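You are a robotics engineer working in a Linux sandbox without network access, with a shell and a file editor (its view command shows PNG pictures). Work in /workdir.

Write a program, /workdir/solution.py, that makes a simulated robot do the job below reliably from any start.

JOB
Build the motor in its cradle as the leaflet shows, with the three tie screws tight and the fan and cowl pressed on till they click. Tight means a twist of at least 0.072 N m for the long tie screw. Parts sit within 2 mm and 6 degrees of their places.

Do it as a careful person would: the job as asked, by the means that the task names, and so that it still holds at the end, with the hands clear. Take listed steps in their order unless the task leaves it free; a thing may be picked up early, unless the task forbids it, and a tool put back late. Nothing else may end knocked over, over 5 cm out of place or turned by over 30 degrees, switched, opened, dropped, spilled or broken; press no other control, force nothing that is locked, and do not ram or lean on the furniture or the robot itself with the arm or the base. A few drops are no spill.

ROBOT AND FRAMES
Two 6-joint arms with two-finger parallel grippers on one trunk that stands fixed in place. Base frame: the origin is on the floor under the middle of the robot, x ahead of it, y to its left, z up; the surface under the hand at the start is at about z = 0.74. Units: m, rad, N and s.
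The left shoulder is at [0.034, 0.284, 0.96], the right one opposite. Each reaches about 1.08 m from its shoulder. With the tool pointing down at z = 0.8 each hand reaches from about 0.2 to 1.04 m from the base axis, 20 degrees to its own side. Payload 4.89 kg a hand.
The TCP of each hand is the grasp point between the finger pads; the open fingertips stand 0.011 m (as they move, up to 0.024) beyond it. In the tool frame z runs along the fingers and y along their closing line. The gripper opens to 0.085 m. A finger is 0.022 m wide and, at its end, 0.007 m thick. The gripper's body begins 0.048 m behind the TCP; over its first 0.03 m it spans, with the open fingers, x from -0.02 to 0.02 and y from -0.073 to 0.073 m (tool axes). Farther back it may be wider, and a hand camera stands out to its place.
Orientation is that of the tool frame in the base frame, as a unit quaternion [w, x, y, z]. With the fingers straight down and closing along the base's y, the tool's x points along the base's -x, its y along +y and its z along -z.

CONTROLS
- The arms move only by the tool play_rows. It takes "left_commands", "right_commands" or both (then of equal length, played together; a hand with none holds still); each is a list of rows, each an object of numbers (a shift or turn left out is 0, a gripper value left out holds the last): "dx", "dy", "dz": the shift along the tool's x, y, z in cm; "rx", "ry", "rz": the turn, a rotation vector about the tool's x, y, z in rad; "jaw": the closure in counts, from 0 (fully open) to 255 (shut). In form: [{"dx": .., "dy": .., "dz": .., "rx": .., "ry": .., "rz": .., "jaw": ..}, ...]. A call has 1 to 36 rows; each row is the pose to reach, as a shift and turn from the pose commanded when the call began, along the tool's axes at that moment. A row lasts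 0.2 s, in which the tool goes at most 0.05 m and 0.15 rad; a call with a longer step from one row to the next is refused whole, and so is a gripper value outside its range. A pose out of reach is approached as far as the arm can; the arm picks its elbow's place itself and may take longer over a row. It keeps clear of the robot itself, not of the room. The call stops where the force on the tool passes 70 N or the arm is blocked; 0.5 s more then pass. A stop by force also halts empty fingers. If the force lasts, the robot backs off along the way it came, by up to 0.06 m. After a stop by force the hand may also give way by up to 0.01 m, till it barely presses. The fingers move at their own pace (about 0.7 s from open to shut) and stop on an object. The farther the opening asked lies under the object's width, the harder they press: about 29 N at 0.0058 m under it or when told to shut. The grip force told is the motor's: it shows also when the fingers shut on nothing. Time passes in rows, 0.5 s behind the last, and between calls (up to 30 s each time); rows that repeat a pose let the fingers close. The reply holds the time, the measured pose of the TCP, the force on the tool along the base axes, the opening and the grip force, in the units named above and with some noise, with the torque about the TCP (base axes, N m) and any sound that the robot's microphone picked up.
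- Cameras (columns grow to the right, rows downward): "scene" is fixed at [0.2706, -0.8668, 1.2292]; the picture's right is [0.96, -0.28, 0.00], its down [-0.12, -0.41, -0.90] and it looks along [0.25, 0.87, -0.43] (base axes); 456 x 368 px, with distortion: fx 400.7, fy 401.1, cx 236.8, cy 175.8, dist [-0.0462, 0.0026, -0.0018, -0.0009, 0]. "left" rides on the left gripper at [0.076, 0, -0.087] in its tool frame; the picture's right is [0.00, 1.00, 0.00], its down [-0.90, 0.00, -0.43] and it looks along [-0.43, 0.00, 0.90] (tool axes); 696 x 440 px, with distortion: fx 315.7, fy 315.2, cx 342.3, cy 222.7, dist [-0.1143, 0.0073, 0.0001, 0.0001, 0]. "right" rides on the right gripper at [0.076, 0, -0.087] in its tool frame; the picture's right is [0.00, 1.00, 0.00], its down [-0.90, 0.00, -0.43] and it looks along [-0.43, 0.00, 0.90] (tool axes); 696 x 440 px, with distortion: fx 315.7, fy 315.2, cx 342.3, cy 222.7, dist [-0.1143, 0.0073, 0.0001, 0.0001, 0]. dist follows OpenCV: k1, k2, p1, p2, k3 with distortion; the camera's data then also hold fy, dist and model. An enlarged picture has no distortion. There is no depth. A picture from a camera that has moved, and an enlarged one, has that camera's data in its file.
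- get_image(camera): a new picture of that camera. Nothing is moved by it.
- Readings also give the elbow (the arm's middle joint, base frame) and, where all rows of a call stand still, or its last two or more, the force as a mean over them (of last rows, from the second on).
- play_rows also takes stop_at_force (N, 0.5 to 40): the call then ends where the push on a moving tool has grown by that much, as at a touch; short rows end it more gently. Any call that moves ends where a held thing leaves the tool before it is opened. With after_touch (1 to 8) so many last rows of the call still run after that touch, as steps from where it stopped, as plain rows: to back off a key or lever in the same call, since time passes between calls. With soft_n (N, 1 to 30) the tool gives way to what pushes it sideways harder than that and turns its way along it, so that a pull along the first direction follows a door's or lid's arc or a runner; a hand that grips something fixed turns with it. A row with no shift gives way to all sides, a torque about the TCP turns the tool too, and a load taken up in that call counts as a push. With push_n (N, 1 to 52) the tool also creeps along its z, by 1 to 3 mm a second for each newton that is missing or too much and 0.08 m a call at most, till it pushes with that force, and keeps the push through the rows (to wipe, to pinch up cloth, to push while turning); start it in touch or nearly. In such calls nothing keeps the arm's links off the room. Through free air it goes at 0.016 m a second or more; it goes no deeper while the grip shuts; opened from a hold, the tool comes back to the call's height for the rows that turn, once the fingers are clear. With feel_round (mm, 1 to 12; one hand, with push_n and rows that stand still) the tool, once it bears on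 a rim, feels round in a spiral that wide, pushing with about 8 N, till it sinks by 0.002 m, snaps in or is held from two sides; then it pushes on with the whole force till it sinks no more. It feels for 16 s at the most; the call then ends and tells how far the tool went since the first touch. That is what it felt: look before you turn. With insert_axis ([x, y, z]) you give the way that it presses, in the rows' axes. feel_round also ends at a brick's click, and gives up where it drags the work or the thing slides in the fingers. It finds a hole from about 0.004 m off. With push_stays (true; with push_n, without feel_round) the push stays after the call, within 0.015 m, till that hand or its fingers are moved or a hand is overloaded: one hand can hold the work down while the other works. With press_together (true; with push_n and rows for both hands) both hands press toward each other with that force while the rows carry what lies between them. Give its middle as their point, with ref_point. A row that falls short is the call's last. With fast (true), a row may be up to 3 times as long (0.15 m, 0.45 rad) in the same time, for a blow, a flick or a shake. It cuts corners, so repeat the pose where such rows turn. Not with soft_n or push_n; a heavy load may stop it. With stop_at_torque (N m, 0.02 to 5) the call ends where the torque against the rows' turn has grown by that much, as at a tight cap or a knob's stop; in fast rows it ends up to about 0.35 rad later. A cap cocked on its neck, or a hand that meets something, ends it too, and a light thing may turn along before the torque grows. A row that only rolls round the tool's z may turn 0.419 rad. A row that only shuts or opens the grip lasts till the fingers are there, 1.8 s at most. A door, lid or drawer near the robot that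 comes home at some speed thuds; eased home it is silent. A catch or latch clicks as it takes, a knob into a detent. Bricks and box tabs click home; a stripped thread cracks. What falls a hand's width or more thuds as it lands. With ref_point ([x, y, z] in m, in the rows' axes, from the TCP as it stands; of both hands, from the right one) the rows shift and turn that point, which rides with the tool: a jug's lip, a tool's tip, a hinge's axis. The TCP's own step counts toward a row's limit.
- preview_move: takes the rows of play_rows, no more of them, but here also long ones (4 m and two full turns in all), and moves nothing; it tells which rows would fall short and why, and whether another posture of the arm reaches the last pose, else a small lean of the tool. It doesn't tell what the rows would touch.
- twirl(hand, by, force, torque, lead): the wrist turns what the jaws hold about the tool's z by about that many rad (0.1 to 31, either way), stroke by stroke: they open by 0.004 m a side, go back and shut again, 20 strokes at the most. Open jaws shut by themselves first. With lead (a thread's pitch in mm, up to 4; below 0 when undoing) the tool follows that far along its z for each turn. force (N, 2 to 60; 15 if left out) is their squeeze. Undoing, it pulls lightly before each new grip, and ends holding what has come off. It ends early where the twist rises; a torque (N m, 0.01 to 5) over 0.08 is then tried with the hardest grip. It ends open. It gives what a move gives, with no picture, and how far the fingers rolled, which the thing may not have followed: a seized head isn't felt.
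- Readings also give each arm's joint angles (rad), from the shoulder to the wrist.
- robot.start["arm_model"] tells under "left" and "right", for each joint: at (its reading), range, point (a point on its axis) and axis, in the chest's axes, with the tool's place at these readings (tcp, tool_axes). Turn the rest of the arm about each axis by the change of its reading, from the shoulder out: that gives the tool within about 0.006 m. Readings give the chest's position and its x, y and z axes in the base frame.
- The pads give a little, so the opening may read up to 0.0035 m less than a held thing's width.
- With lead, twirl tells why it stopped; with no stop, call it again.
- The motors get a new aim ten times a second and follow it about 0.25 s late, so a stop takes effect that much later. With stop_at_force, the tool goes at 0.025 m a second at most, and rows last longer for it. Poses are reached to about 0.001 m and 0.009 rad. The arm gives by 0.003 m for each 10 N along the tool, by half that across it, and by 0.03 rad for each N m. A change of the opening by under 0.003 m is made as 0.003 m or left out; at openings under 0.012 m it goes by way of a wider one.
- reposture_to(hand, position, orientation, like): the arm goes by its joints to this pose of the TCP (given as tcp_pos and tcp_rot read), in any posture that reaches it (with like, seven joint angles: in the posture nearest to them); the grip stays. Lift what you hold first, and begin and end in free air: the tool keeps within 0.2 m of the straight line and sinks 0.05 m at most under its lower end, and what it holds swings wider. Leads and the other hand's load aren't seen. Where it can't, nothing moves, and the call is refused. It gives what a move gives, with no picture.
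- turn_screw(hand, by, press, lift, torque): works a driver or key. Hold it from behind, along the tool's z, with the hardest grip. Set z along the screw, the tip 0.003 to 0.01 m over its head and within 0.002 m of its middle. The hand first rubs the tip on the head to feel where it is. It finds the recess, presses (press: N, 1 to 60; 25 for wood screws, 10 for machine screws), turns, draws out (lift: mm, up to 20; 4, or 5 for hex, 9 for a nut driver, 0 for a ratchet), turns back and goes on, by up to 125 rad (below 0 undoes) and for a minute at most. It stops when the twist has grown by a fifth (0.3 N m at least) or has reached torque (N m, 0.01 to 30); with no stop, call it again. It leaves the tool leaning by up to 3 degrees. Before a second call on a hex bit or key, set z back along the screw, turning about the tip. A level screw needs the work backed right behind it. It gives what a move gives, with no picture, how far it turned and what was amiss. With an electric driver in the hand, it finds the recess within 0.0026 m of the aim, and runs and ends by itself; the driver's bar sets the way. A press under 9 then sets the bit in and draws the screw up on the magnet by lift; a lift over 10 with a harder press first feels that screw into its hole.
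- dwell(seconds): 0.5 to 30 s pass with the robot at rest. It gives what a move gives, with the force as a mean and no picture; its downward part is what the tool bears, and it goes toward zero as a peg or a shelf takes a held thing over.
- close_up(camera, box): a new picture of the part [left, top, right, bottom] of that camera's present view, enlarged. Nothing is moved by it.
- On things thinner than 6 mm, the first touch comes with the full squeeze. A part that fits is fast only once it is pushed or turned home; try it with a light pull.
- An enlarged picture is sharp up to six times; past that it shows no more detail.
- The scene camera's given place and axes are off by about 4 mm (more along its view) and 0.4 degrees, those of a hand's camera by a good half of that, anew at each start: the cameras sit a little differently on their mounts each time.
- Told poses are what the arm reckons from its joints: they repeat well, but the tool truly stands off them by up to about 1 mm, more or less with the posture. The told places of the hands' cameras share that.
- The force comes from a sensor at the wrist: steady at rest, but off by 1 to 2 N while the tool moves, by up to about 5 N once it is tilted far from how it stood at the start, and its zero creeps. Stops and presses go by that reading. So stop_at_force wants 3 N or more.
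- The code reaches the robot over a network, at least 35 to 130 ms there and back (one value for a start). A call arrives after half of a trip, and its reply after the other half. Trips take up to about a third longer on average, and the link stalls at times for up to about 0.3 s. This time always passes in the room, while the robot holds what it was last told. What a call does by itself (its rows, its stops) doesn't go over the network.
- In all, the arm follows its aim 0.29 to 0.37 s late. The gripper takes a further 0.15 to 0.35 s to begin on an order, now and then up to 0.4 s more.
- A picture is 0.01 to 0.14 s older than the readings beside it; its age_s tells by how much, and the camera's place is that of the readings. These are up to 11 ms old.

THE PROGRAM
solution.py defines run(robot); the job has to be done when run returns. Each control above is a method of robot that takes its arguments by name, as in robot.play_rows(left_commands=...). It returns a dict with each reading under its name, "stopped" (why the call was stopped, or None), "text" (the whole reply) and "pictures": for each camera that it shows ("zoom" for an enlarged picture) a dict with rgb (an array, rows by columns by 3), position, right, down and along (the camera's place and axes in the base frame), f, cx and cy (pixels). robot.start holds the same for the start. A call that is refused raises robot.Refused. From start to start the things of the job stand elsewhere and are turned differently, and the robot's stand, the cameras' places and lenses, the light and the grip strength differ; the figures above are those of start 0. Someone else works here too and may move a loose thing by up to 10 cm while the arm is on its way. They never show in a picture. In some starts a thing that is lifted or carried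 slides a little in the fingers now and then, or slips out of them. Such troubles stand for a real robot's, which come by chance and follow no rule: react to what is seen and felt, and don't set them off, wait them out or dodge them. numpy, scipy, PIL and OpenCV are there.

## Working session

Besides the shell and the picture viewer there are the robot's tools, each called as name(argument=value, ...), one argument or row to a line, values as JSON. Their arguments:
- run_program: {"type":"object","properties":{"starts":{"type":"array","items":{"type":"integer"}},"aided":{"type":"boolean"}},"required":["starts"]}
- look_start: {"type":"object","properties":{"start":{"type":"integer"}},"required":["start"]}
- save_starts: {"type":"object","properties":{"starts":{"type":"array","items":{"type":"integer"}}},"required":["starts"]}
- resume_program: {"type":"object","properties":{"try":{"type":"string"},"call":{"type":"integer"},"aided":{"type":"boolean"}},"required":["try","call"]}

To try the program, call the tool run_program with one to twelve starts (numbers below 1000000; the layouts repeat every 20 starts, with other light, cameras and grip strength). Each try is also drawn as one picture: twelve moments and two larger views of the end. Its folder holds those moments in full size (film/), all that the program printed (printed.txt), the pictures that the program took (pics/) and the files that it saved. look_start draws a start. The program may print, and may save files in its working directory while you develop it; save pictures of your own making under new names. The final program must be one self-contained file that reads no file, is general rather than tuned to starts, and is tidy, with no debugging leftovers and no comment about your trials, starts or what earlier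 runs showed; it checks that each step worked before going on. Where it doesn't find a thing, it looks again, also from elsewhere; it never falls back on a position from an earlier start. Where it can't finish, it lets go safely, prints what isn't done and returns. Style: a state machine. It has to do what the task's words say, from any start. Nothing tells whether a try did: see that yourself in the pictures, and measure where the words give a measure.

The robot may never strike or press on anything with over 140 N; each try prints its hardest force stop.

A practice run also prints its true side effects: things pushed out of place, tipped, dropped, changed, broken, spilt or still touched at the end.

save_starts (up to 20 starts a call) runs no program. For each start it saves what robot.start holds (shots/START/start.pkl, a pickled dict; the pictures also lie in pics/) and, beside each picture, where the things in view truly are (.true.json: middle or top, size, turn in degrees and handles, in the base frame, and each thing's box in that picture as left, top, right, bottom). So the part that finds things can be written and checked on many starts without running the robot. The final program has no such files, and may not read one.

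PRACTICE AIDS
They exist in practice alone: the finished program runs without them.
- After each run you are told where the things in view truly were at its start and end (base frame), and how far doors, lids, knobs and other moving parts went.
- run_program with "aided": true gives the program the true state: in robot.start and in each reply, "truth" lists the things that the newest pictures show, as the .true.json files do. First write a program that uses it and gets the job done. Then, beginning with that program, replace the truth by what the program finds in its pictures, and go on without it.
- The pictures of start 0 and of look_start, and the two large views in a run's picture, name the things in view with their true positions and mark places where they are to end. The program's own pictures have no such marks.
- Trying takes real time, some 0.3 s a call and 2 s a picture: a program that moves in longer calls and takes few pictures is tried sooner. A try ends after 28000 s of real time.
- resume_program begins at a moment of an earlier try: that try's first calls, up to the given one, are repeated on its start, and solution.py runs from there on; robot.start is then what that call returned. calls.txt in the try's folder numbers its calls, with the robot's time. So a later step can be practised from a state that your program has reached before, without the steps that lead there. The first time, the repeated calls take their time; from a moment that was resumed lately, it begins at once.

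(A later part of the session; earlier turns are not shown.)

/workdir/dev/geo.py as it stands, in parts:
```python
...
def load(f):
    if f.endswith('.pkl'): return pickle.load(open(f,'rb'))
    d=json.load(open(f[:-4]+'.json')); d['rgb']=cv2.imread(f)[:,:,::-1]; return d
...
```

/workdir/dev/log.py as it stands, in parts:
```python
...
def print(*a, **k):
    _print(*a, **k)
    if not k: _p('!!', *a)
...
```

```bash
cd /workdir && cat dev/build.sh dev/log.py dev/cfg.py dev/lg.sh dev/mont.py dev/geo.py; ls runs | tail -5; ls
```

```text
#!/bin/bash
# usage: build.sh [extra files]  -> solution.py
cd /workdir; cat src/[a-z]_*.py "$@" > solution.py


# ===== development logging (not part of the final file)
import pickle as _pk, os as _os, time as _time, traceback as _tb, re as _re
np.set_printoptions(precision=2, suppress=True, linewidth=200)
_S = {'n': 0, 'b': None, 'calls': 0, 't': 0, 'truth': None}
_LOG = open('log.txt', 'w')
def _p(*a):
    print(*a, file=_LOG); _LOG.flush()
_print = print
def print(*a, **k):
    _print(*a, **k)
    if not k: _p('!!', *a)
def _f(p):
    return '(%.1f %.1f %.1f)' % tuple((np.asarray(p) - [0, 0, 0.74]) * 1000)
def _tv(pose):
    return '(%.1f %.1f)' % (pose.R[0, 2] / DEG, pose.R[1, 2] / DEG)
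class _Robot:
    def __init__(s, r): s.r = r; s.start = r.start; s.Refused = r.Refused
    def __getattr__(s, name):
        def call(**k):
            _S['calls'] += 1
            try: rep = getattr(s.r, name)(**k)
            except s.r.Refused as e:
                _p('  #%d %s REFUSED %s' % (_S['calls'], name, e)); raise
            _S['t'] = rep.get('time_s', _S['t'])
            if rep.get('truth'): _S['truth'] = rep['truth']
            if name in ('close_up', 'get_image', 'preview_move'):
                if name == 'preview_move': _p('  preview', rep['text'][:300])
                return rep
            side = k.get('hand') or ('left' if 'left_commands' in k else 'right' if 'right_commands' in k else _S['b'].arm.side)
            rows = k.get(side + '_commands', [])
            opt = {a: b for a, b in k.items() if 'commands' not in a and a != 'hand'}
            w, x, y, z = rep[side + '_tcp_rot']; P = Pose(rep[side + '_tcp_pos'], Rotation.from_quat([x, y, z, w]).as_matrix())
            extra = [l for l in rep['text'].split('\n') if not _re.match(r'(time_s|left_|right_|chest|truth|left joints|right joints)', l) and l.strip()]
            _p('  #%d t%.0f %s %s n%d %s -> %s h%.1f lean%s F%s M%s w%.1f g%.0f %s' % (_S['calls'], _S['t'], side[0], name, len(rows), opt or '', _f(P.p), heading(P) / DEG, _tv(P),
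               rep[side + '_wrist_force'], rep[side + '_moment'], rep[side + '_gripper_width'] * 1000, rep[side + '_finger_force'], ' | '.join(extra)[:600]))
            return rep
        return call
def _draw(view, shape, fit, guess, blockers, tag):
    im = np.clip(view.image, 0, 255).astype(np.uint8)[:, :, ::-1].copy()
    for u, v in Outline(view, shape, fit.pose, blockers, spacing=7).uv: cv2.circle(im, (int(round(u)), int(round(v))), 1, (0, 0, 255), -1)
    _S['n'] += 1; name = 'm%03d_%s_%s.jpg' % (_S['n'], tag, shape.name.split()[-1])
    cv2.putText(im, '%.2f' % fit.score, (3, 32), 0, 0.6, (255, 0, 0), 2); cv2.imwrite(name, im); return name
_match = match
def match(view, shape, guess, spread, blockers=(), *a, **k):
    fit = _match(view, shape, guess, spread, blockers, *a, **k)
    import sys
    who = sys._getframe(1).f_code.co_name
    if who != 'sightings':
        name = _draw(view, shape, fit, guess, blockers, _S.get('state', ''))
        _pk.dump(dict(call=view.call, camera=(view.camera.p, view.camera.R), shape=shape.name, guess=(guess.p, guess.R), fit=(fit.pose.p, fit.pose.R), spread=spread, tint=view.tint,
                      tool=view.tool, opening=view.opening, blockers=[(s.name, p.p, p.R) for s, p in [*blockers, *view.blockers[1:]]], who=who, pic=view.pic), open(name[:-4] + '.pkl', 'wb'))
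        _p('   fit %s %s score %.2f at %s yaw %.1f tilt %s moved %s dyaw %.1f' % (name[:4], shape.name, fit.score, _f(fit.pose.p), fit.pose.yaw / DEG, _tv(fit.pose), (fit.pose.p - guess.p) * 1000, wrap(fit.pose.yaw - guess.yaw) / DEG), who)
    return fit
_dark = dark_tip
def dark_tip(view, pose, axes):
    p, c = _dark(view, pose, axes); _S['n'] += 1
    im = np.clip(view.image, 0, 255).astype(np.uint8)[:, :, ::-1].copy(); cv2.circle(im, tuple(int(x) for x in view.project(p)), 1, (0, 0, 255), -1)
    cv2.imwrite('m%03d_tip.jpg' % _S['n'], im); _p('   tip m%03d contrast %.2f at %s moved %s' % (_S['n'], c, _f(p), (p - pose.p) * 1000)); return p, c
_picture = Arm.picture
def _pic(self, box):
    v = _picture(self, box); v.call = _S['calls']; v.tool = (self.pose.p, self.pose.R); v.opening = self.opening; return v
Arm.picture = _pic
_vinit = View.__init__
def _vi(self, picture, *a):
    _vinit(self, picture, *a); self.pic = dict(picture); self.pic['rgb'] = cv2.imencode('.jpg', np.ascontiguousarray(picture['rgb']), [1, 97])[1]
View.__init__ = _vi
def _wrap(name):
    f = getattr(Builder, name)
    def g(self, *a, **k):
        _S['state'] = name
        _p('== %s %s  (call %d, t %.0f)' % (name, self.todo[0].shape.name if self.todo else '', _S['calls'], _S['t']))
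        if name in ('choose', 'locate', 'carry', 'aim_driver', 'insert', 'search', 'press'): _save(self, name)
        if STOP(self, name): return None
        r = f(self, *a, **k)
        if name == 'survey': _p('   ', [(t.shape.name, _f(t.pose.p), round(t.worth, 2)) for t in self.bench.loose])
        if name == 'calibrate': _p('   ', [(s, a.mount.p * 1000, turn_vector(a.mount.R) * 1000, a.table) for s, a in self.arms.items()])
        if self.hold: _p('    hold', self.hold.p * 1000, _tv(self.hold))
        return r
    g.__name__ = name; setattr(Builder, name, g)
_NAMES = {id(v): k for k, v in globals().items() if isinstance(v, Shape)}
class _P(_pk.Pickler):
    def persistent_id(s, o):
        if isinstance(o, Shape) and id(o) in _NAMES: return ('shape', _NAMES[id(o)])
        if isinstance(o, Step): return ('step', STEPS.index(o))
        if isinstance(o, _Robot): return ('robot', 0)
        if isinstance(o, type) and o.__name__ in globals() and globals()[o.__name__] is o and o is not Rotation: return ('class', o.__name__)
class _U(_pk.Unpickler):
    def persistent_load(s, i): return {'shape': globals().get, 'class': globals().get, 'step': STEPS.__getitem__, 'robot': lambda _: _S['robot']}[i[0]](i[1])
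def _save(b, name):
    _P(open('s%03d_%s.pkl' % (_S['calls'], name), 'wb')).dump({k: v for k, v in b.__dict__.items() if k != 'survey'})
for _n in ('survey calibrate choose locate grip carry insert press check finish tighten aim_driver set_down give_up search right_up').split():
    if hasattr(Builder, _n): _wrap(_n)
def run(robot):
    robot = _S['robot'] = _Robot(robot)
    try:
        if RESUME:
            b = Builder.__new__(Builder); b.__dict__ = _U(open(RESUME, 'rb')).load(); _S['b'] = b
            name = _os.path.basename(RESUME)[:-4]; _S['calls'] = int(name[1:].split('_')[0])
            first = getattr(b, name.split('_', 1)[1])
            if 'HOOK' in globals(): first = HOOK(b) or first
            b.survey = first
        else:
            b = _S['b'] = Builder(robot)
        b.run()
    except Exception:
        _p(_tb.format_exc()); print(_tb.format_exc()[-600:])
    print('calls', _S['calls'], 't', _S['t'], 'todo', [s.shape.name for s in b.todo])
RESUME = '/workdir/runs/018_start0/s228_choose.pkl'
def HOOK(b):
    b.todo=STEPS[9:]; b.slack_screws=STEPS[6:9]*2; b.setbacks=0; b.lean=0.
    L=b.arms['left']; c=np.array([0.45,0.035,0.86])
    L.move(tool([0.45,0.42,1.1],-90*DEG)); L.move(L.viewpoint(c,0.25,-90*DEG,78*DEG,40*DEG))
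    def shot():
        head=b.over_screw(0).at(b.hold.p); v=L.look([head-UP*0.012,head+UP*0.012]); u,w=v.project(head).astype(int)
        im=np.uint8(v.image[:,:,::-1]).copy(); u=np.clip(u,90,600); w=np.clip(w,120,320); im=im[w-120:w+120,u-90:u+90].copy()
        cv2.putText(im,'%d %.1f'%(_S['calls']-1,b.arm.pose.p[2]*1000-740),(3,14),0,.5,(0,0,255),1); cv2.imwrite('side%03d.png'%_S['calls'],im)
    ts=Arm.turn_screw
    def turn_screw(self,**k):
        if 'turned' not in self.text: shot()
        ts(self,**k); shot()
    Arm.turn_screw=turn_screw
    c0=Builder.carry
    def carry(self):
        if not self.slack_screws and L.aim.p[2]<1.1: L.move(L.aim.moved([0,0.15,0.1]),tool([0.4,0.5,1.15]))
        return c0(self)
    Builder.carry=carry
def STOP(b, name): return b.setbacks>3
#!/bin/bash
# lg.sh RUN [from-pattern]: the log without plain free-air rows
sed -n "/${2:-==}/,\$p" /workdir/runs/$1/log.txt | grep -v "^  #[0-9]* t[0-9]* . play_rows n[0-9]*  -> .*g0 $" | sed -e 's/stopped in row \([0-9]*\) ([a-z]* hand): the force on the tool changed by as much as was asked; the commanded pose now lies on the row.s line, as far along as the tool got/STOP\1/' -e 's/ M\[[^]]*\]//' -e 's/play_rows //' -e "s/{'stop_at_force': \([0-9]*\)}/sf\1/" | cut -c1-${3:-420}
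import sys,cv2,numpy as np
def mont(out,files,cols,rot=False,scale=1.0,label=True):
    ims=[]
    for f in files:
        im=cv2.imread(f) if isinstance(f,str) else f
        if rot: im=im[::-1,::-1].copy()
        if scale!=1: im=cv2.resize(im,None,fx=scale,fy=scale,interpolation=cv2.INTER_AREA if scale<1 else cv2.INTER_CUBIC)
        if label and isinstance(f,str): cv2.putText(im,f.split('/')[-1][:-4],(3,14),0,0.5,(0,0,255),1)
        ims.append(im)
    H=max(i.shape[0] for i in ims);W=max(i.shape[1] for i in ims)
    rows=(len(ims)+cols-1)//cols
    M=np.zeros((rows*H,cols*W,3),np.uint8)
    for k,i in enumerate(ims): M[k//cols*H:k//cols*H+i.shape[0],k%cols*W:k%cols*W+i.shape[1]]=i
    cv2.imwrite(out,M)
if __name__=='__main__':
    a=sys.argv[1:]; rot='-r' in a; a=[x for x in a if x!='-r']
    mont(a[0],a[3:],int(a[1]),rot,float(a[2]))
import sys,pickle,json,glob,os
sys.path.insert(0,'/workdir/dev')
from mont import mont
for _f in sorted(glob.glob('/workdir/src/[a-c]*.py')): exec(compile(open(_f).read(),_f,'exec'))
np.set_printoptions(precision=2,suppress=True,linewidth=200)
def load(f):
    if f.endswith('.pkl'): return pickle.load(open(f,'rb'))
    d=json.load(open(f[:-4]+'.json')); d['rgb']=cv2.imread(f)[:,:,::-1]; return d
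def draw(view,items,blockers=(),crop=False,s=1):
    im=np.clip(view.image,0,255).astype(np.uint8)[:,:,::-1].copy()
    if s!=1: im=cv2.resize(im,None,fx=s,fy=s,interpolation=cv2.INTER_CUBIC)
    allp=[]
    for sh,po in items:
        o=Outline(view,sh,po,[b for b in list(items)+list(blockers) if b[1] is not po],spacing=7)
        for u,v in o.uv: cv2.circle(im,(int(round((u+.5)*s-.5)),int(round((v+.5)*s-.5))),1 if s>1 else 0,(0,0,255),-1)
        allp.append(o.uv)
    if crop:
        a=np.vstack(allp)*s; lo=np.maximum(a.min(0)-15,0).astype(int); hi=(a.max(0)+15).astype(int); im=im[lo[1]:hi[1],lo[0]:hi[0]].copy()
    return im
def heat(views,poses,shape,rr,zz,at=None,step=0.1):
    """mean edge strength of the ring (r,z), per view"""
    rs=np.arange(*rr,step); zs=np.arange(*zz,step); ang=np.linspace(0,2*np.pi,72,endpoint=False); out=[]
    for v,po in zip(views,poses):
        H=np.zeros((len(zs),len(rs)))
        for i,z in enumerate(zs):
          for x,y in Shape.spots(at):
            P=np.stack([x+rs[:,None]*np.cos(ang),y+rs[:,None]*np.sin(ang),np.full((len(rs),72),z)],-1)*MM
            T=np.stack([-np.sin(ang),np.cos(ang),0*ang],-1)*1e-4
            uv=v.project(po.at(P)); al=unit(v.project(po.at(P+T))-uv); n=np.stack([-al[...,1],al[...,0]],-1)
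            a,b=v.slopes(uv,n); H[i]+=(np.log1p(np.linalg.norm(a,axis=-1))*edge_worth(a,b)).mean(1)
        out.append(H)
    return rs,zs,out
def bundle(views,shape,pose,mount=None,free_mount=False,free_rings=False,reaches=(20,12,8,5,3,3,2,2),fixz=True,perview=0.0,blockers=(),verbose=True):
    """development only: thing pose, optional mount, per-view camera shifts and ring sizes"""
    mount=mount or Pose(); shifts=np.zeros((len(views),6)); r0=[tuple(r) for r in shape.rings]
    groups={}
    for i,r in enumerate(shape.rings): groups.setdefault((round(np.hypot(r[0],r[1])/MM,1),r[2],r[3]),[]).append(i)
    G=list(groups.values()); gi={i:k for k,g in enumerate(G) for i in g}; dG=np.zeros((len(G),3))
    n0=12+6*len(views); N=n0+3*len(G)
    for it,reach in enumerate(reaches):
        A=np.zeros((N,N)); b=np.zeros(N); st=[]; gw=np.zeros(len(G)); gn=np.zeros(len(G))
        for k,v in enumerate(views):
            v.camera=v.told*mount*Pose(shifts[k,:3],turn(shifts[k,3:]))
            o=Outline(v,shape,pose,blockers,spacing=3); th,ca,off,w=edge_equations(v,o,pose,reach)
            J=np.zeros((len(off),N)); J[:,:6]=th; J[:,6:12]=ca; J[:,12+6*k:18+6*k]=ca
            out=th[:,:3]@pose.R
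            for i,r in enumerate(shape.rings):
                m=o.tags==i; g=n0+3*gi[i]; gw[gi[i]]+=w[m].sum(); gn[gi[i]]+=m.sum()
                J[m,g]=np.sum(unit(o.points[m,:2]-r[:2])*out[m,:2],1); J[m,g+1]=out[m,2]; J[m,g+2]=out[m,:2]@unit(np.array(r[:2]))
            W=w/(0.15*MM)**2/5; A+=J.T@(J*W[:,None]); b+=J.T@(off*W); st.append((np.sqrt(np.sum(w*off**2)/w.sum())/MM,w.mean()))
        sig=np.r_[1,1,1e-7 if fixz else 1,1e-6,1e-6,0.1 if any(r[0] for r in shape.rings) or shape.lines else 1e-6,[3e-3]*3+[5e-3]*3 if free_mount else [1e-8]*6,np.tile([perview+1e-8]*3+[perview*2+1e-8]*3,len(views)),np.full(3*len(G),1e-3 if free_rings and reach<=8 else 1e-8)]
        A+=np.diag(1/sig**2); b[12:n0]-=shifts.ravel()/sig[12:n0]**2
        d=np.linalg.solve(A,b)
        pose=Pose(pose.p+d[:3],turn(d[3:6])@pose.R); mount=mount*Pose(d[6:9],turn(d[9:12])); shifts+=d[12:n0].reshape(-1,6); dG+=d[n0:].reshape(-1,3)
        for i,r in enumerate(r0):
            g=dG[gi[i]]; u=unit(np.array(r[:2]))
            shape.rings[i]=(r[0]+u[0]*g[2],r[1]+u[1]*g[2],r[2]+g[0],r[3]+g[1],r[4],r[5])
    for k,v in enumerate(views): v.camera=v.told*mount*Pose(shifts[k,:3],turn(shifts[k,3:]))
    if verbose:
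        print(shape.name,'pose',pose.p*1000,round(pose.yaw/DEG,2),'mount',mount.p*1000,turn_vector(mount.R)*1000,'rms/w',np.array(st).T.round(2).tolist())
        if perview: print('  shifts',(shifts*1000).round(1).tolist())
        if free_rings:
            for k,g in enumerate(G): r=shape.rings[g[0]]; print('   ring at %.2f r %.2f z %.2f (%+.2f %+.2f) w %.2f n %d'%(np.hypot(r[0],r[1])/MM,r[2]/MM,r[3]/MM,dG[k,0]/MM,dG[k,1]/MM,gw[k]/max(gn[k],1),gn[k]))
    return pose,mount

_PICS={}
def case(mfile):
    """the view and data of a logged fit"""
    m=load(mfile); run=os.path.dirname(mfile)
    if 'pic' in m:
        pic=dict(m['pic']); pic['rgb']=cv2.imdecode(pic['rgb'],1)
    else:
        if run not in _PICS: _PICS[run]=[(f,json.load(open(f[:-4]+'.json'))) for f in sorted(glob.glob(run+'/pics/*zoom.png'))]
        ov=cv2.imread(glob.glob(mfile[:-4]+'.jpg')[0]).astype(float)
        c=[f for f,d in _PICS[run] if norm(np.array(d['position'])-m['camera'][0])<0.007]
        pic=load(min(c,key=lambda f:np.mean(abs(cv2.imread(f)-ov)) if cv2.imread(f).shape==ov.shape else 1e9))
    v=View(pic,None,m['tint']); v.camera=Pose(*m['camera']); m['tool']=Pose(*m['tool']); v.blockers=[(fingers(m['opening']),m['tool'])]
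    S={s.name:s for s in globals().values() if isinstance(s,Shape)}
    m['shape']=S.get(m['shape']); m['guess']=Pose(*m['guess']); m['fit']=Pose(*m['fit']); m['blockers']=[(S[n],Pose(p,R)) for n,p,R in m['blockers']]
    return v,m
024_start0
025_start0
026_start0
027_start0
028_start0
dev
pics
runs
shots
solution.py
src
start0
v
```

```bash
cd /workdir && ls v | head -100; ls runs; ls shots/0 shots/0/pics; python3 -c "
import json
d=json.load(open('shots/0/pics/000_scene.true.json'))
print(json.dumps(d)[:4000])"
```

```text
a.png
b.png
c.png
sc0.png
sc1.png
002_start0
003_start0
004_start0
005_start0
006_start0
007_start0
008_start0
009_start0
010_start1
010_start2
010_start4
010_start7
011_start1
012_start1
013_start1
014_start0
015_start0
016_start0
017_start0
018_start0
019_start0
020_start0
021_start0
022_start4
023_start0
024_start0
025_start0
026_start0
027_start0
028_start0
shots/0:
pics
start.pkl

shots/0/pics:
000_left.json
000_left.png
000_left.true.json
000_right.json
000_right.png
000_right.true.json
000_scene.json
000_scene.png
000_scene.true.json
{"time_s": 0.0, "things": [{"name": "round motor flange", "centre": [0.356, 0.097, 0.752], "size": [0.092, 0.092, 0.024], "yaw": -95.0, "tilt": 0, "foot_top_z": [0.74, 0.764], "box": [148, 175, 183, 196]}, {"name": "small sealed bearing", "centre": [0.336, 0.321, 0.744], "size": [0.026, 0.026, 0.008], "yaw": -122.0, "tilt": 0, "foot_top_z": [0.74, 0.748], "box": [146, 154, 155, 159]}, {"name": "small sealed bearing", "centre": [0.413, 0.394, 0.744], "size": [0.026, 0.026, 0.008], "yaw": -104.0, "tilt": 0, "foot_top_z": [0.74, 0.748], "box": [168, 143, 176, 148]}, {"name": "finned motor stator", "centre": [0.567, 0.148, 0.773], "size": [0.058, 0.058, 0.066], "yaw": -80.0, "tilt": 0, "foot_top_z": [0.74, 0.806],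 "box": [226, 146, 247, 176]}, {"name": "motor rotor", "centre": [0.495, 0.315, 0.81], "size": [0.031, 0.031, 0.13], "yaw": -90.0, "tilt": 0, "foot_top_z": [0.745, 0.875], "box": [195, 112, 205, 140]}, {"name": "motor end shield", "centre": [0.358, -0.033, 0.759], "size": [0.079, 0.077, 0.037], "yaw": -105.0, "tilt": 0, "foot_top_z": [0.74, 0.777], "box": [157, 196, 190, 221]}, {"name": "rubber shaft seal", "centre": [0.423, -0.266, 0.744], "size": [0.02, 0.02, 0.009], "yaw": -88.0, "tilt": 0, "foot_top_z": [0.74, 0.749], "box": [220, 261, 231, 270]}, {"name": "long tie screw", "centre": [0.525, -0.127, 0.776], "size": [0.009, 0.009, 0.067], "yaw": -90.0, "tilt": 0, "foot_top_z": [0.743, 0.81], "box": [251, 195, 256, 209]}, {"name": "long tie screw", "centre": [0.525, -0.165, 0.776], "size": [0.009, 0.009, 0.067], "yaw": -90.0, "tilt": 0, "foot_top_z": [0.743, 0.81], "box": [257, 203, 262, 218]}, {"name": "long tie screw", "centre": [0.525, -0.203, 0.776], "size": [0.009, 0.009, 0.067], "yaw": -90.0, "tilt": 0, "foot_top_z": [0.743, 0.81], "box": [263, 211, 268, 227]}, {"name": "cooling fan", "centre": [0.38, -0.164, 0.746], "size": [0.046, 0.046, 0.013], "yaw": -120.0, "tilt": 0, "foot_top_z": [0.74, 0.753], "box": [183, 231, 205, 248]}, {"name": "fan cowl", "centre": [0.363, -0.362, 0.76], "size": [0.058, 0.058, 0.04], "yaw": -114.0, "tilt": 0, "foot_top_z": [0.74, 0.78], "box": [187, 279, 222, 321]}, {"name": "cross screwdriver", "centre": [0.518, -0.295, 0.845], "size": [0.204, 0.034, 0.031], "yaw": 102.0, "tilt": 87, "foot_top_z": [0.742, 0.948], "handles": [[0.519, -0.299, 0.902]], "box": [272, 169, 294, 238]}, {"name": "masking tape", "centre": [0.805, -0.335, 0.752], "size": [0.112, 0.112, 0.025], "yaw": -84.0, "tilt": 0, "foot_top_z": [0.74, 0.765], "box": [387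, 228, 448, 271]}, {"name": "marker pen", "centre": [0.805, -0.505, 0.749], "size": [0.135, 0.02, 0.018], "yaw": -25.0, "tilt": 0, "foot_top_z": [0.74, 0.758], "box": [439, 298, 476, 313]}, {"name": "leaflet", "centre": [0.784, 0.003, 0.873], "size": [0.42, 0.193, 0.265], "yaw": -85.0, "tilt": 0, "foot_top_z": [0.74, 1.005], "box": [264, 70, 414, 230]}]}
```

View /workdir/start0/pics/000_scene.png

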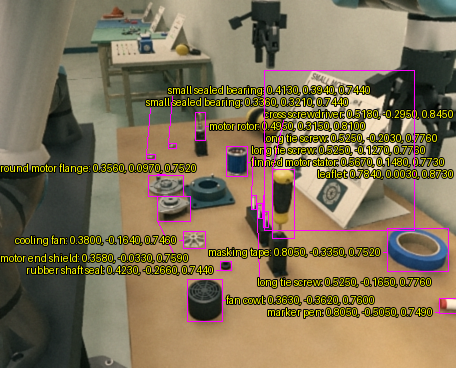

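```bash
cd /workdir && ls runs/002_start0 runs/002_start0/pics runs/003_start0/pics pics | head -100; cat dev/x1.py
```

```text
pics:

runs/002_start0:
calls.txt
film
film.png
leaf.pkl
leaf.png
leaf_0.pkl
leaf_0.png
leaf_1.pkl
leaf_1.png
leaf_2.pkl
leaf_2.png
leaf_3.pkl
leaf_3.png
leaf_4.pkl
leaf_4.png
leaf_5.pkl
leaf_5.png
leaf_6.pkl
leaf_6.png
leaf_7.pkl
leaf_7.png
leaf_8.pkl
leaf_8.png
pics
printed.txt
solution.py

runs/002_start0/pics:
000_left.json
000_left.png
000_right.json
000_right.png
000_scene.json
000_scene.png
003_left.json
003_left.png
004_zoom.json
004_zoom.png
005_zoom.json
005_zoom.png
006_zoom.json
006_zoom.png
007_zoom.json
007_zoom.png
008_zoom.json
008_zoom.png
009_zoom.json
009_zoom.png
010_zoom.json
010_zoom.png
011_zoom.json
011_zoom.png
012_zoom.json
012_zoom.png

runs/003_start0/pics:
000_left.json
000_left.png
000_right.json
000_right.png
000_scene.json
000_scene.png
003_left.json
003_left.png
004_zoom.json
004_zoom.png
005_zoom.json
005_zoom.png
008_left.json
008_left.png
009_zoom.json
009_zoom.png
010_zoom.json
010_zoom.png
012_left.json
012_left.png
013_zoom.json
013_zoom.png
014_zoom.json
014_zoom.png
016_left.json
016_left.png
017_zoom.json
017_zoom.png
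018_zoom.json
018_zoom.png
021_left.json
021_left.png
022_zoom.json
022_zoom.png
023_zoom.json
023_zoom.png
025_left.json
025_left.png
026_zoom.json
026_zoom.png
027_zoom.json

def run(robot):
    L,R=Arm(robot,'left'),Arm(robot,'right')
    L.move(tool([0.5,0.35,1.06])); R.move(tool([0.5,-0.4,1.06]))
    g=Pose([0.455,0.025,0.74])
    for A,sg in ((R,1),(L,-1)):
        V=[];F=[]
        for d,yaw,sl,pi in ((0.3,0,0,0),(0.17,0,10,0),(0.17,90,30,0),(0.2,-90,10,0),(0.22,180-50,35,0),(0.22,45,55,30),(0.17,0,35,0)):
            p=A.viewpoint(g.at([0,0,0.034]),d,yaw*DEG*sg,sl*DEG,pi*DEG)
            A.move(Pose(p.p*[1,1,0]+[0,0,1.0],p.R)) if not V else None
            print(A.move(p),p.p.round(3))
            v=A.look(g.at([[x*0.046,y*0.046,0.034] for x in(-1,1) for y in (-1,1)]))
            f=match(v,CRADLE,g,np.array([3*MM]*3+[0.005,0.005,0.05]),reach=6*MM); V.append(v);F.append(f); print((f.pose.p*1000).round(2),f.score,f.pose.yaw)
        m,p=solve_mount(V,F,g); print(m.p*1000,turn_vector(m.R)*1000,p.p*1000,p.yaw)
        for v in V:
            v.camera=v.told*m; f=match(v,CRADLE,p,np.array([1*MM]*3+[0.002,0.002,0.05])); print('  ',((f.pose.p-p.p)*1000).round(2),f.score)
        A.move(A.aim.raised(0.12),tool([0.45,-0.35*sg,1.06]))
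    L.move(tool([0.5,0.2,1.1],-90*DEG,65*DEG))
    for yaw in (0,90):
        R.move(tool([0.5,-0.1,0.96],yaw*DEG),jaw=jaw_count(0.04))
        print(R.pose.p,R.pose.R)
        L.look(R.pose.at([[0,0,0.03],[0,0,-0.25]]))
```

View /workdir/runs/002_start0/leaf.png

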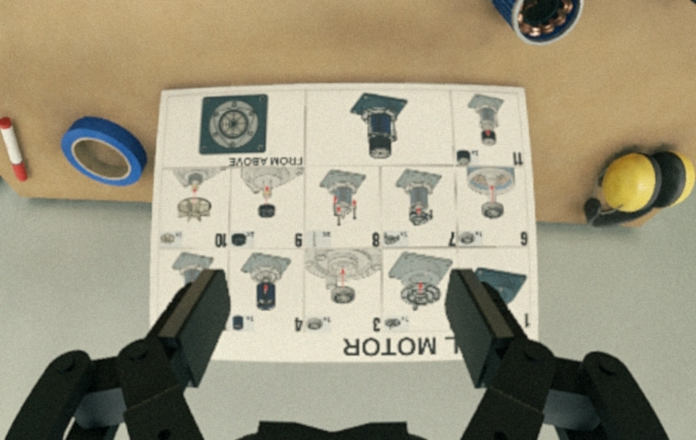

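```bash
cd /workdir && python3 dev/mont.py v/a.png 3 0.75 -r runs/002_start0/leaf_[0-8].png
```

```text
(no output)
```

View /workdir/v/a.png

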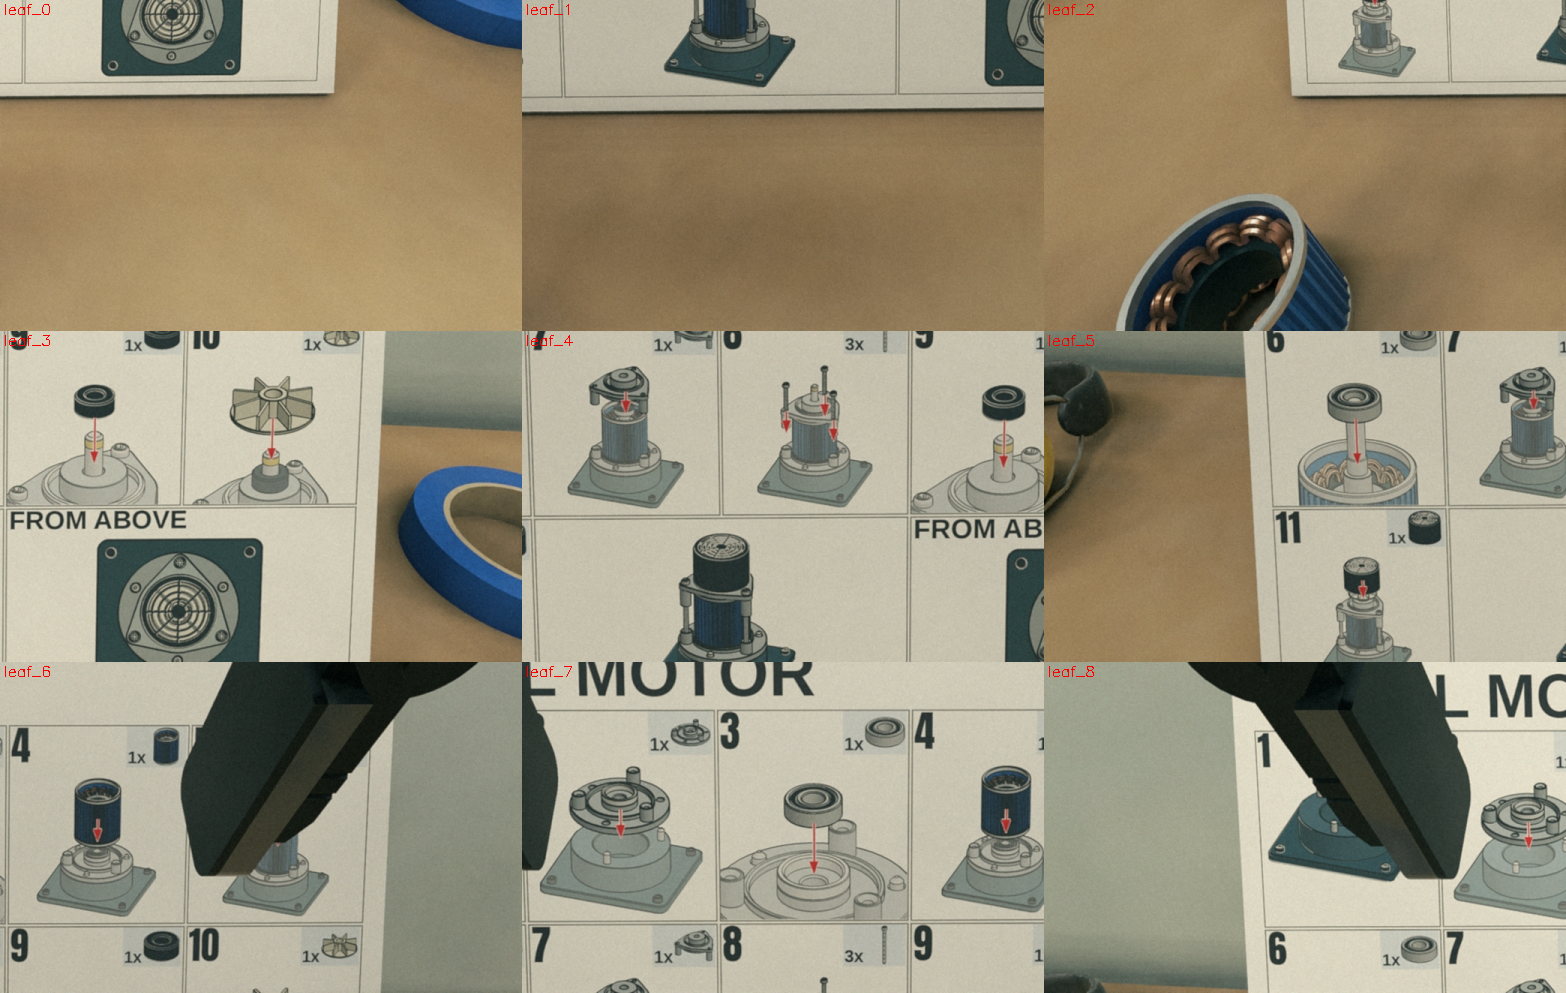

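```bash
cd /workdir && dev/lg.sh 028_start0 == 330 | head -120; cat dev/t8.py
```

```text
== choose screwdriver  (call 230, t 413)
  preview every row is in reach
== locate screwdriver  (call 231, t 413)
   fit m001 screwdriver score 0.64 at (517.0 -298.4 3.0) yaw 3.9 tilt (0.7 -0.0) moved [-4.03  5.25  0.19] dyaw 4.0 measure
   fit m002 screwdriver score 0.57 at (517.0 -298.1 3.1) yaw 4.4 tilt (0.7 -0.1) moved [-0.01  0.31  0.04] dyaw 0.4 measure
== grip screwdriver  (call 235, t 418)
  #237 t424 r n16 sf6 -> (517.4 -298.0 174.8) h4.4 lean(0.2 -0.1) F[-0.5, -0.1, 0.4] w44.0 g0 
  #238 t426 r n1  -> (517.3 -298.0 175.2) h4.4 lean(0.1 -0.1) F[-0.3, -0.4, 0.6] w29.6 g29 
  #239 t428 r n10  -> (517.1 -298.2 258.9) h4.4 lean(0.0 0.0) F[-0.3, -0.4, -1.2] w29.6 g28 
    hold [  0.64   0.77 172.12] (-0.8 -0.3)
== aim_driver screwdriver  (call 239, t 428)
  #240 t433 r n18  -> (426.0 118.9 330.1) h0.2 lean(-0.1 0.1) F[-0.7, -0.1, -1.1] w29.6 g28 
   fit m003 screwdriver score 0.49 at (425.1 119.3 159.8) yaw 0.5 tilt (0.5 0.0) moved [ 0.12 -0.71  1.83] dyaw 0.2 check_hold
   tip m004 contrast 0.43 at (424.5 119.1 159.8) moved [-0.6  -0.25  0.  ]
    hold [  1.12  -0.18 170.29] (-0.6 0.2)
== tighten screwdriver  (call 242, t 433)
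  #243 t436 r n12  -> (495.9 25.1 298.1) h0.2 lean(-0.1 0.1) F[-0.2, 0.3, -0.9] w29.6 g29 
  #244 t439 r n18 sf4 -> (495.7 25.1 291.5) h0.2 lean(-0.3 -0.0) F[-0.6, -0.7, 0.1] w29.6 g29 STOP9
  #245 t440 r n2  -> (495.5 25.1 297.6) h0.2 lean(-0.1 0.1) F[-0.3, -0.3, -0.9] w29.6 g29 
  #247 t494 r turn_screw n0 {'by': 60, 'press': 10, 'lift': 4, 'torque': 0.12} -> (492.9 24.2 294.5) h-95.7 lean(0.1 -0.7) F[-0.5, -0.4, -1.3] w29.6 g29 turned: 9.704
  #249 t546 r turn_screw n0 {'by': 60, 'press': 10, 'lift': 4, 'torque': 0.12} -> (493.2 23.6 292.2) h-75.9 lean(0.2 -0.9) F[-0.5, -0.2, -1.0] w29.6 g28 turned: 15.917
  #251 t595 r turn_screw n0 {'by': 60, 'press': 10, 'lift': 4, 'torque': 0.12} -> (494.7 24.6 285.4) h107.9 lean(-0.5 1.3) F[-0.2, -0.4, -0.3] w29.6 g29 turned: 12.811 | stopped: the twist has grown
  #253 t597 r n6  -> (494.7 24.6 308.1) h107.9 lean(-0.5 1.3) F[-0.7, -0.3, -1.2] w29.6 g29 
    hold [  1.12  -0.18 170.29] (-0.6 0.2)
== aim_driver screwdriver  (call 253, t 597)
  #254 t601 r n17  -> (427.0 119.6 327.6) h0.3 lean(-0.3 -0.0) F[-0.2, -0.3, -0.9] w29.6 g29 
   fit m005 screwdriver score 0.56 at (422.4 120.3 159.3) yaw 1.3 tilt (1.3 -0.1) moved [-2.45  0.88  2.01] dyaw 0.7 check_hold
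   tip m006 contrast 0.35 at (428.0 117.8 159.3) moved [ 5.56 -2.47 -0.03]
    hold [ -1.97  -1.78 168.28] (0.9 0.8)
== tighten screwdriver  (call 256, t 601)
  #257 t604 r n9  -> (434.6 59.7 295.6) h-0.0 lean(0.1 -0.1) F[-0.2, -0.4, -1.1] w29.6 g28 
  #258 t608 r n18 sf4 -> (434.7 59.5 281.6) h-0.0 lean(-0.5 0.1) F[-0.4, 0.0, 0.6] w29.6 g29 STOP18
  #259 t609 r n2  -> (434.7 59.2 287.8) h-0.0 lean(-0.5 0.1) F[-0.4, 0.0, -1.1] w29.6 g29 
  #261 t624 r turn_screw n0 {'by': 60, 'press': 10, 'lift': 4, 'torque': 0.12} -> (433.2 59.8 217.0) h-0.0 lean(-1.0 0.2) F[-3.0, 0.1, -0.3] w29.6 g29 turned: 0.0 | stopped: no touch within 4 cm
  #263 t628 r n19  -> (432.7 59.8 305.6) h-0.0 lean(-0.5 0.1) F[-0.6, -0.3, -1.2] w29.6 g28 
!! the screwdriver didn't get the screw tight; trying again
    hold [ -1.97  -1.78 168.28] (0.9 0.8)
== aim_driver screwdriver  (call 263, t 628)
  #264 t630 r n7  -> (361.6 -57.4 325.1) h-0.0 lean(0.5 -0.3) F[-0.2, -0.3, -0.9] w29.6 g28 
   fit m007 screwdriver score 0.48 at (358.1 -57.7 156.8) yaw 1.9 tilt (1.1 0.5) moved [-6.84  2.5  -0.09] dyaw 0.9 check_hold
   tip m008 contrast 0.62 at (356.9 -57.2 156.8) moved [-1.2   0.5  -0.01]
    hold [  6.06   1.21 168.26] (-1.9 -0.0)
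== tighten screwdriver  (call 266, t 630)
  #267 t634 r n13  -> (442.6 57.7 295.7) h-0.0 lean(0.5 -0.3) F[-0.5, -0.1, -0.6] w29.6 g29 
  #268 t635 r n2  -> (441.2 57.1 296.0) h-0.0 lean(0.5 -0.3) F[-0.5, -0.1, -0.8] w29.6 g29 
  #269 t638 r n18 sf4 -> (441.9 57.4 291.1) h-0.0 lean(0.3 -0.1) F[-0.8, -0.5, 0.5] w29.6 g29 STOP9
  #270 t639 r n2  -> (442.6 56.9 297.2) h-0.0 lean(0.2 -0.1) F[-0.2, -0.2, -1.3] w29.6 g29 
  #272 t706 r turn_screw n0 {'by': 60, 'press': 10, 'lift': 4, 'torque': 0.12} -> (435.0 57.4 293.8) h-92.3 lean(0.3 -2.3) F[-0.3, -0.4, -1.1] w29.6 g28 turned: 17.244
  #274 t727 r turn_screw n0 {'by': 60, 'press': 10, 'lift': 4, 'torque': 0.12} -> (435.4 58.1 287.5) h47.0 lean(2.2 1.6) F[-0.9, 0.2, 0.9] w29.6 g29 turned: 3.665 | stopped: the twist has grown
  #276 t729 r n5  -> (435.5 57.7 305.3) h47.2 lean(2.1 1.4) F[-0.5, -0.2, -1.0] w29.6 g29 
!! the screwdriver didn't get the screw tight; trying again
    hold [  6.06   1.21 168.26] (-1.9 -0.0)
== aim_driver screwdriver  (call 276, t 729)
  #277 t731 r n10  -> (331.3 -21.4 325.4) h0.5 lean(-0.2 -0.3) F[-0.8, -0.4, -0.9] w29.6 g28 
   fit m009 screwdriver score 0.56 at (324.1 -21.6 156.9) yaw 4.2 tilt (2.4 0.2) moved [-0.47 -0.32 -0.23] dyaw 1.9 check_hold
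   tip m010 contrast 0.59 at (323.3 -21.2 156.9) moved [-0.75  0.34  0.  ]
    hold [  7.28   1.25 168.47] (-2.4 -0.3)
== carry screwdriver  (call 279, t 731)
   fit m011 screwdriver score 0.54 at (324.1 -21.5 157.0) yaw 6.0 tilt (2.3 0.2) moved [ 0.76 -0.26  0.06] dyaw 1.8 check_hold
  #281 t735 r n14  -> (544.3 -298.7 270.5) h-1.0 lean(2.2 -0.4) F[-0.4, -0.1, -1.0] w29.6 g29 
   fit m012 screwdriver holder score 0.34 at (516.2 -298.3 1.1) yaw 4.4 tilt (0.7 -0.1) moved [-0.84 -0.15  0.  ] dyaw 0.1 measure
  #283 t737 r n4  -> (517.7 -298.2 251.3) h-1.0 lean(2.1 -0.4) F[-0.2, -0.1, -0.7] w29.6 g29 
   fit m013 screwdriver score 0.53 at (517.5 -298.8 83.0) yaw 4.6 tilt (-0.1 0.3) moved [ 0.2  -0.61  0.25] dyaw 0.1 check_hold
    hold [  6.3    0.37 168.17] (-1.9 -0.1)
== insert screwdriver  (call 284, t 737)
  #285 t738 r n2  -> (518.2 -297.3 247.1) h-1.0 lean(2.1 -0.4) F[-0.4, -0.2, -0.9] w29.6 g29 
  #286 t740 r n2  -> (516.7 -298.0 246.5) h-1.0 lean(2.1 -0.4) F[-0.3, -0.2, -0.8] w29.6 g29 
  #287 t748 r n36 {'stop_at_force': 10.868} -> (517.4 -298.1 193.2) h-1.0 lean(2.1 -0.4) F[-0.2, -0.1, -0.9] w29.6 g29 
  #288 t752 r n21 {'stop_at_force': 10.868} -> (517.6 -298.0 174.9) h-1.0 lean(2.1 -0.4) F[-0.2, 0.0, 0.8] w29.6 g29 STOP17
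  #289 t753 r dwell n0 {'seconds': 0.5} -> (517.6 -298.0 174.9) h-1.0 lean(2.1 -0.4) F[-0.2, -0.1, 0.2] w29.6 g29 
== check screwdriver  (call 290, t 754)
   fit m014 screwdriver score 0.52 at (519.0 -300.9 4.2) yaw 1.8 tilt (-0.0 0.5) moved [ 1.62 -2.3   1.4 ] dyaw -2.8 measure
== choose screwdriver  (call 293, t 757)
  preview every row is in reach
== locate screwdriver  (call 294, t 757)
   fit m015 screwdriver score 0.57 at (517.9 -300.5 3.0) yaw 2.5 tilt (0.5 0.3) moved [-1.11  0.34  0.17] dyaw 0.6 measure
   fit m016 screwdriver score 0.55 at (517.1 -299.3 3.1) yaw 4.1 tilt (0.6 0.1) moved [-0.75  1.29  0.11] dyaw 1.7 measure
== grip screwdriver  (call 298, t 761)
  #300 t766 r n16 sf6 -> (517.8 -299.7 175.6) h4.1 lean(-0.1 0.2) F[-0.3, -0.1, 0.3] w43.5 g0 
  #302 t769 r n1  -> (516.8 -299.2 176.1) h4.1 lean(-0.2 -0.1) F[-0.4, -0.1, -0.1] w29.9 g28 
  #303 t772 r n10  -> (517.0 -299.5 259.2) h4.1 lean(-0.2 -0.2) F[-0.6, -0.4, -1.3] w29.9 g29 
    hold [ -1.01   0.25 172.96] (-0.4 -0.1)
== aim_driver screwdriver  (call 303, t 772)
  #304 t775 r n15  -> (323.9 -20.0 329.8) h0.1 lean(0.2 0.2) F[-0.2, -0.6, -1.2] w29.9 g29 
   fit m017 screwdriver score 0.52 at (325.0 -18.5 159.8) yaw 1.0 tilt (-0.0 -0.4) moved [-0.55  0.53  2.95] dyaw 0.9 check_hold
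   tip m018 contrast 0.56 at (324.7 -18.2 159.8) moved [-0.3   0.35  0.  ]
    hold [ -0.17   1.14 170.01] (-0.3 -0.3)
== tighten screwdriver  (call 306, t 775)
  #307 t779 r n14  -> (436.6 56.6 297.1) h0.1 lean(0.1 0.0) F[-0.6, -0.4, -0.7] w29.9 g29 
  #308 t782 r n18 sf4 -> (436.4 56.4 289.6) h0.1 lean(0.0 0.0) F[-0.7, 0.0, 0.4] w29.9 g29 STOP11
  #309 t783 r n2  -> (436.5 56.5 295.5) h0.1 lean(0.1 0.0) F[-0.5, -0.5, -1.0] w29.9 g29 
  #311 t846 r turn_screw n0 {'by': 60, 'press': 10, 'lift': 4, 'torque': 0.12} -> (436.5 57.6 291.9) h-91.9 lean(-0.0 -0.3) F[-0.5, -0.6, -1.4] w29.9 g28 turned: 12.113
  #313 t853 r turn_screw n0 {'by': 60, 'press': 10, 'lift': 4, 'torque': 0.12} -> (436.5 57.7 286.9) h66.7 lean(0.3 -0.1) F[-0.3, -0.1, 0.8] w29.9 g29 turned: 0.087 | stopped: the twist has grown
  #315 t855 r n6  -> (436.3 57.7 307.5) h66.7 lean(0.3 -0.1) F[-0.4, -0.4, -1.4] w29.9 g29 
!! the screwdriver didn't get the screw tight; trying again
    hold [ -0.17   1.14 170.01] (-0.3 -0.3)
== aim_driver screwdriver  (call 315, t 855)
  #316 t858 r n12  -> (385.1 118.6 327.8) h-0.0 lean(-0.1 0.2) F[-0.4, -0.7, -0.9] w29.9 g29 
   fit m019 screwdriver score 0.54 at (384.3 120.2 157.9) yaw 0.2 tilt (0.5 -0.3) moved [-0.67 -0.23  0.1 ] dyaw -0.6 check_hold
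   tip m020 contrast 0.61 at (383.4 120.4 157.9) moved [-0.9  0.2  0. ]
    hold [  1.4    1.11 169.9 ] (-0.7 -0.2)
== tighten screwdriver  (call 318, t 858)
  #319 t861 r n10  -> (439.3 56.1 297.3) h0.1 lean(-0.1 0.2) F[-0.4, -0.6, -1.1] w29.9 g29 
  #320 t864 r n18 sf4 -> (438.4 56.3 288.0) h0.1 lean(-0.3 0.2) F[-0.3, 0.0, 0.2] w29.9 g29 STOP13
  #321 t865 r n2  -> (438.7 56.1 293.8) h0.1 lean(-0.1 0.1) F[-0.3, -0.5, -1.1] w29.9 g28 
  #323 t882 r turn_screw n0 {'by': 60, 'press': 10, 'lift': 4, 'torque': 0.12} -> (436.9 57.8 287.1) h40.2 lean(0.3 -0.0) F[-0.5, -1.0, 0.8] w29.9 g28 turned: 0.052 | stopped: the twist has grown
  #325 t884 r n6  -> (436.9 57.8 307.1) h40.2 lean(0.3 -0.0) F[-0.7, -0.6, -1.0] w29.9 g29 
!! the screwdriver didn't get the screw tight; trying again
    hold [  1.4    1.11 169.9 ] (-0.7 -0.2)
== aim_driver screwdriver  (call 325, t 884)
!! calls 325 t 884.0 todo ['screwdriver', 'seal', 'fan', 'cowl']
from geo import *
R='/workdir/runs/'
# run, fit, tip in the tool frame as the filter saw it (x,y,z), true z if known
data=[('023',3,(2.98,.96,182.99),183),('023',5,(6.93,1.17,182.97),None),('023',7,(7.75,1.07,182.82),None),('024',3,(1.1,.42,182.65),182.8),('024',5,(1.83,.56,182.48),None),('024',7,(2.07,1.42,182.27),None),('024',9,(2.34,1.01,182.14),None),('024',11,(5.84,.37,182.08),None),
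('025',3,(.48,.1,183.0),183),('025',15,(4.9,.8,182),None),('025',17,(5.3,.8,181.9),None),('028',3,(1.12,-.18,170.29),172.8),('028',7,(6.06,1.21,168.26),None),('028',9,(7.28,1.25,168.47),None),('028',17,(-.17,1.14,170.01),172.9),('028',19,(1.4,1.11,169.9),172.9)]
C=[(case(glob.glob(R+'%s*/m%03d*.pkl'%(r,k))[0]),np.array(t),z) for r,k,t,z in data]
L=[case(f) for f in glob.glob(R+'028*/m00[12]*.pkl')+glob.glob(R+'023*/m00[12]*.pkl')]
def test(*rings):
    D=(Shape("d",17,206,top=1,period=180,stand=HOLDER,sunk=2,lobes=(0.027,-0.045)).ring(*rings).tube(0,2.9,8,100).tube(0,11.3,109,152,wall=False).tube(0,15,152,rings[0][1]-1,wall=False))
    E=[];Z=[];S=[]
    for (v,m),t,z in C:
        tl=m['tool']; piv=UP*.17; g0=tl*Pose([0,0,round(t[2]/10.7)*.0107+.001],DOWN@yawed(0.05))
        var=[swung(g0,piv,g0.p+tl.R[:,0]*.16*d*DEG).raised(-s*MM) for d in (-4,-2,0,2,4) for s in (-3,0,3,6,9)]
        f=match(v,D,g0,slack((2,.3,1.5),(.3,2,3),tl.R,-piv),variants=var,tries=4); h=tl.local(f.pose.p)*1000
        E.append((h[0]-(t[0]-(h[2]-t[2])*0.285),h[1]-t[1])); S.append(f.score)
        if z: Z.append(h[2]-z)
    lo=[match(v,D,m['fit'],slack((2,2,.3),(.2,.2,4)),m['blockers']) for v,m in L]
    print(rings,'dx,dy',np.mean(E,0),np.std(E,0),'dz',np.array(Z),'score %.2f'%np.mean(S),'locate',[(round(f.score,2),*(f.pose.at(UP*.17)[:2]*1000).round(1).tolist()) for f in lo])
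test((15.8,198),(15.8,188),(12,126),(12.3,106))
test((15.6,200.5),(15.6,190.5),(12,128.5),(12.3,108.5))
test((15.8,200),(15.8,190),(12,128),(12.3,108))
test((15.8,199),(15.9,190),(12.2,127),(12.6,106))
test((15.9,199),(16.1,190),(12.4,126),(12.8,105))
```

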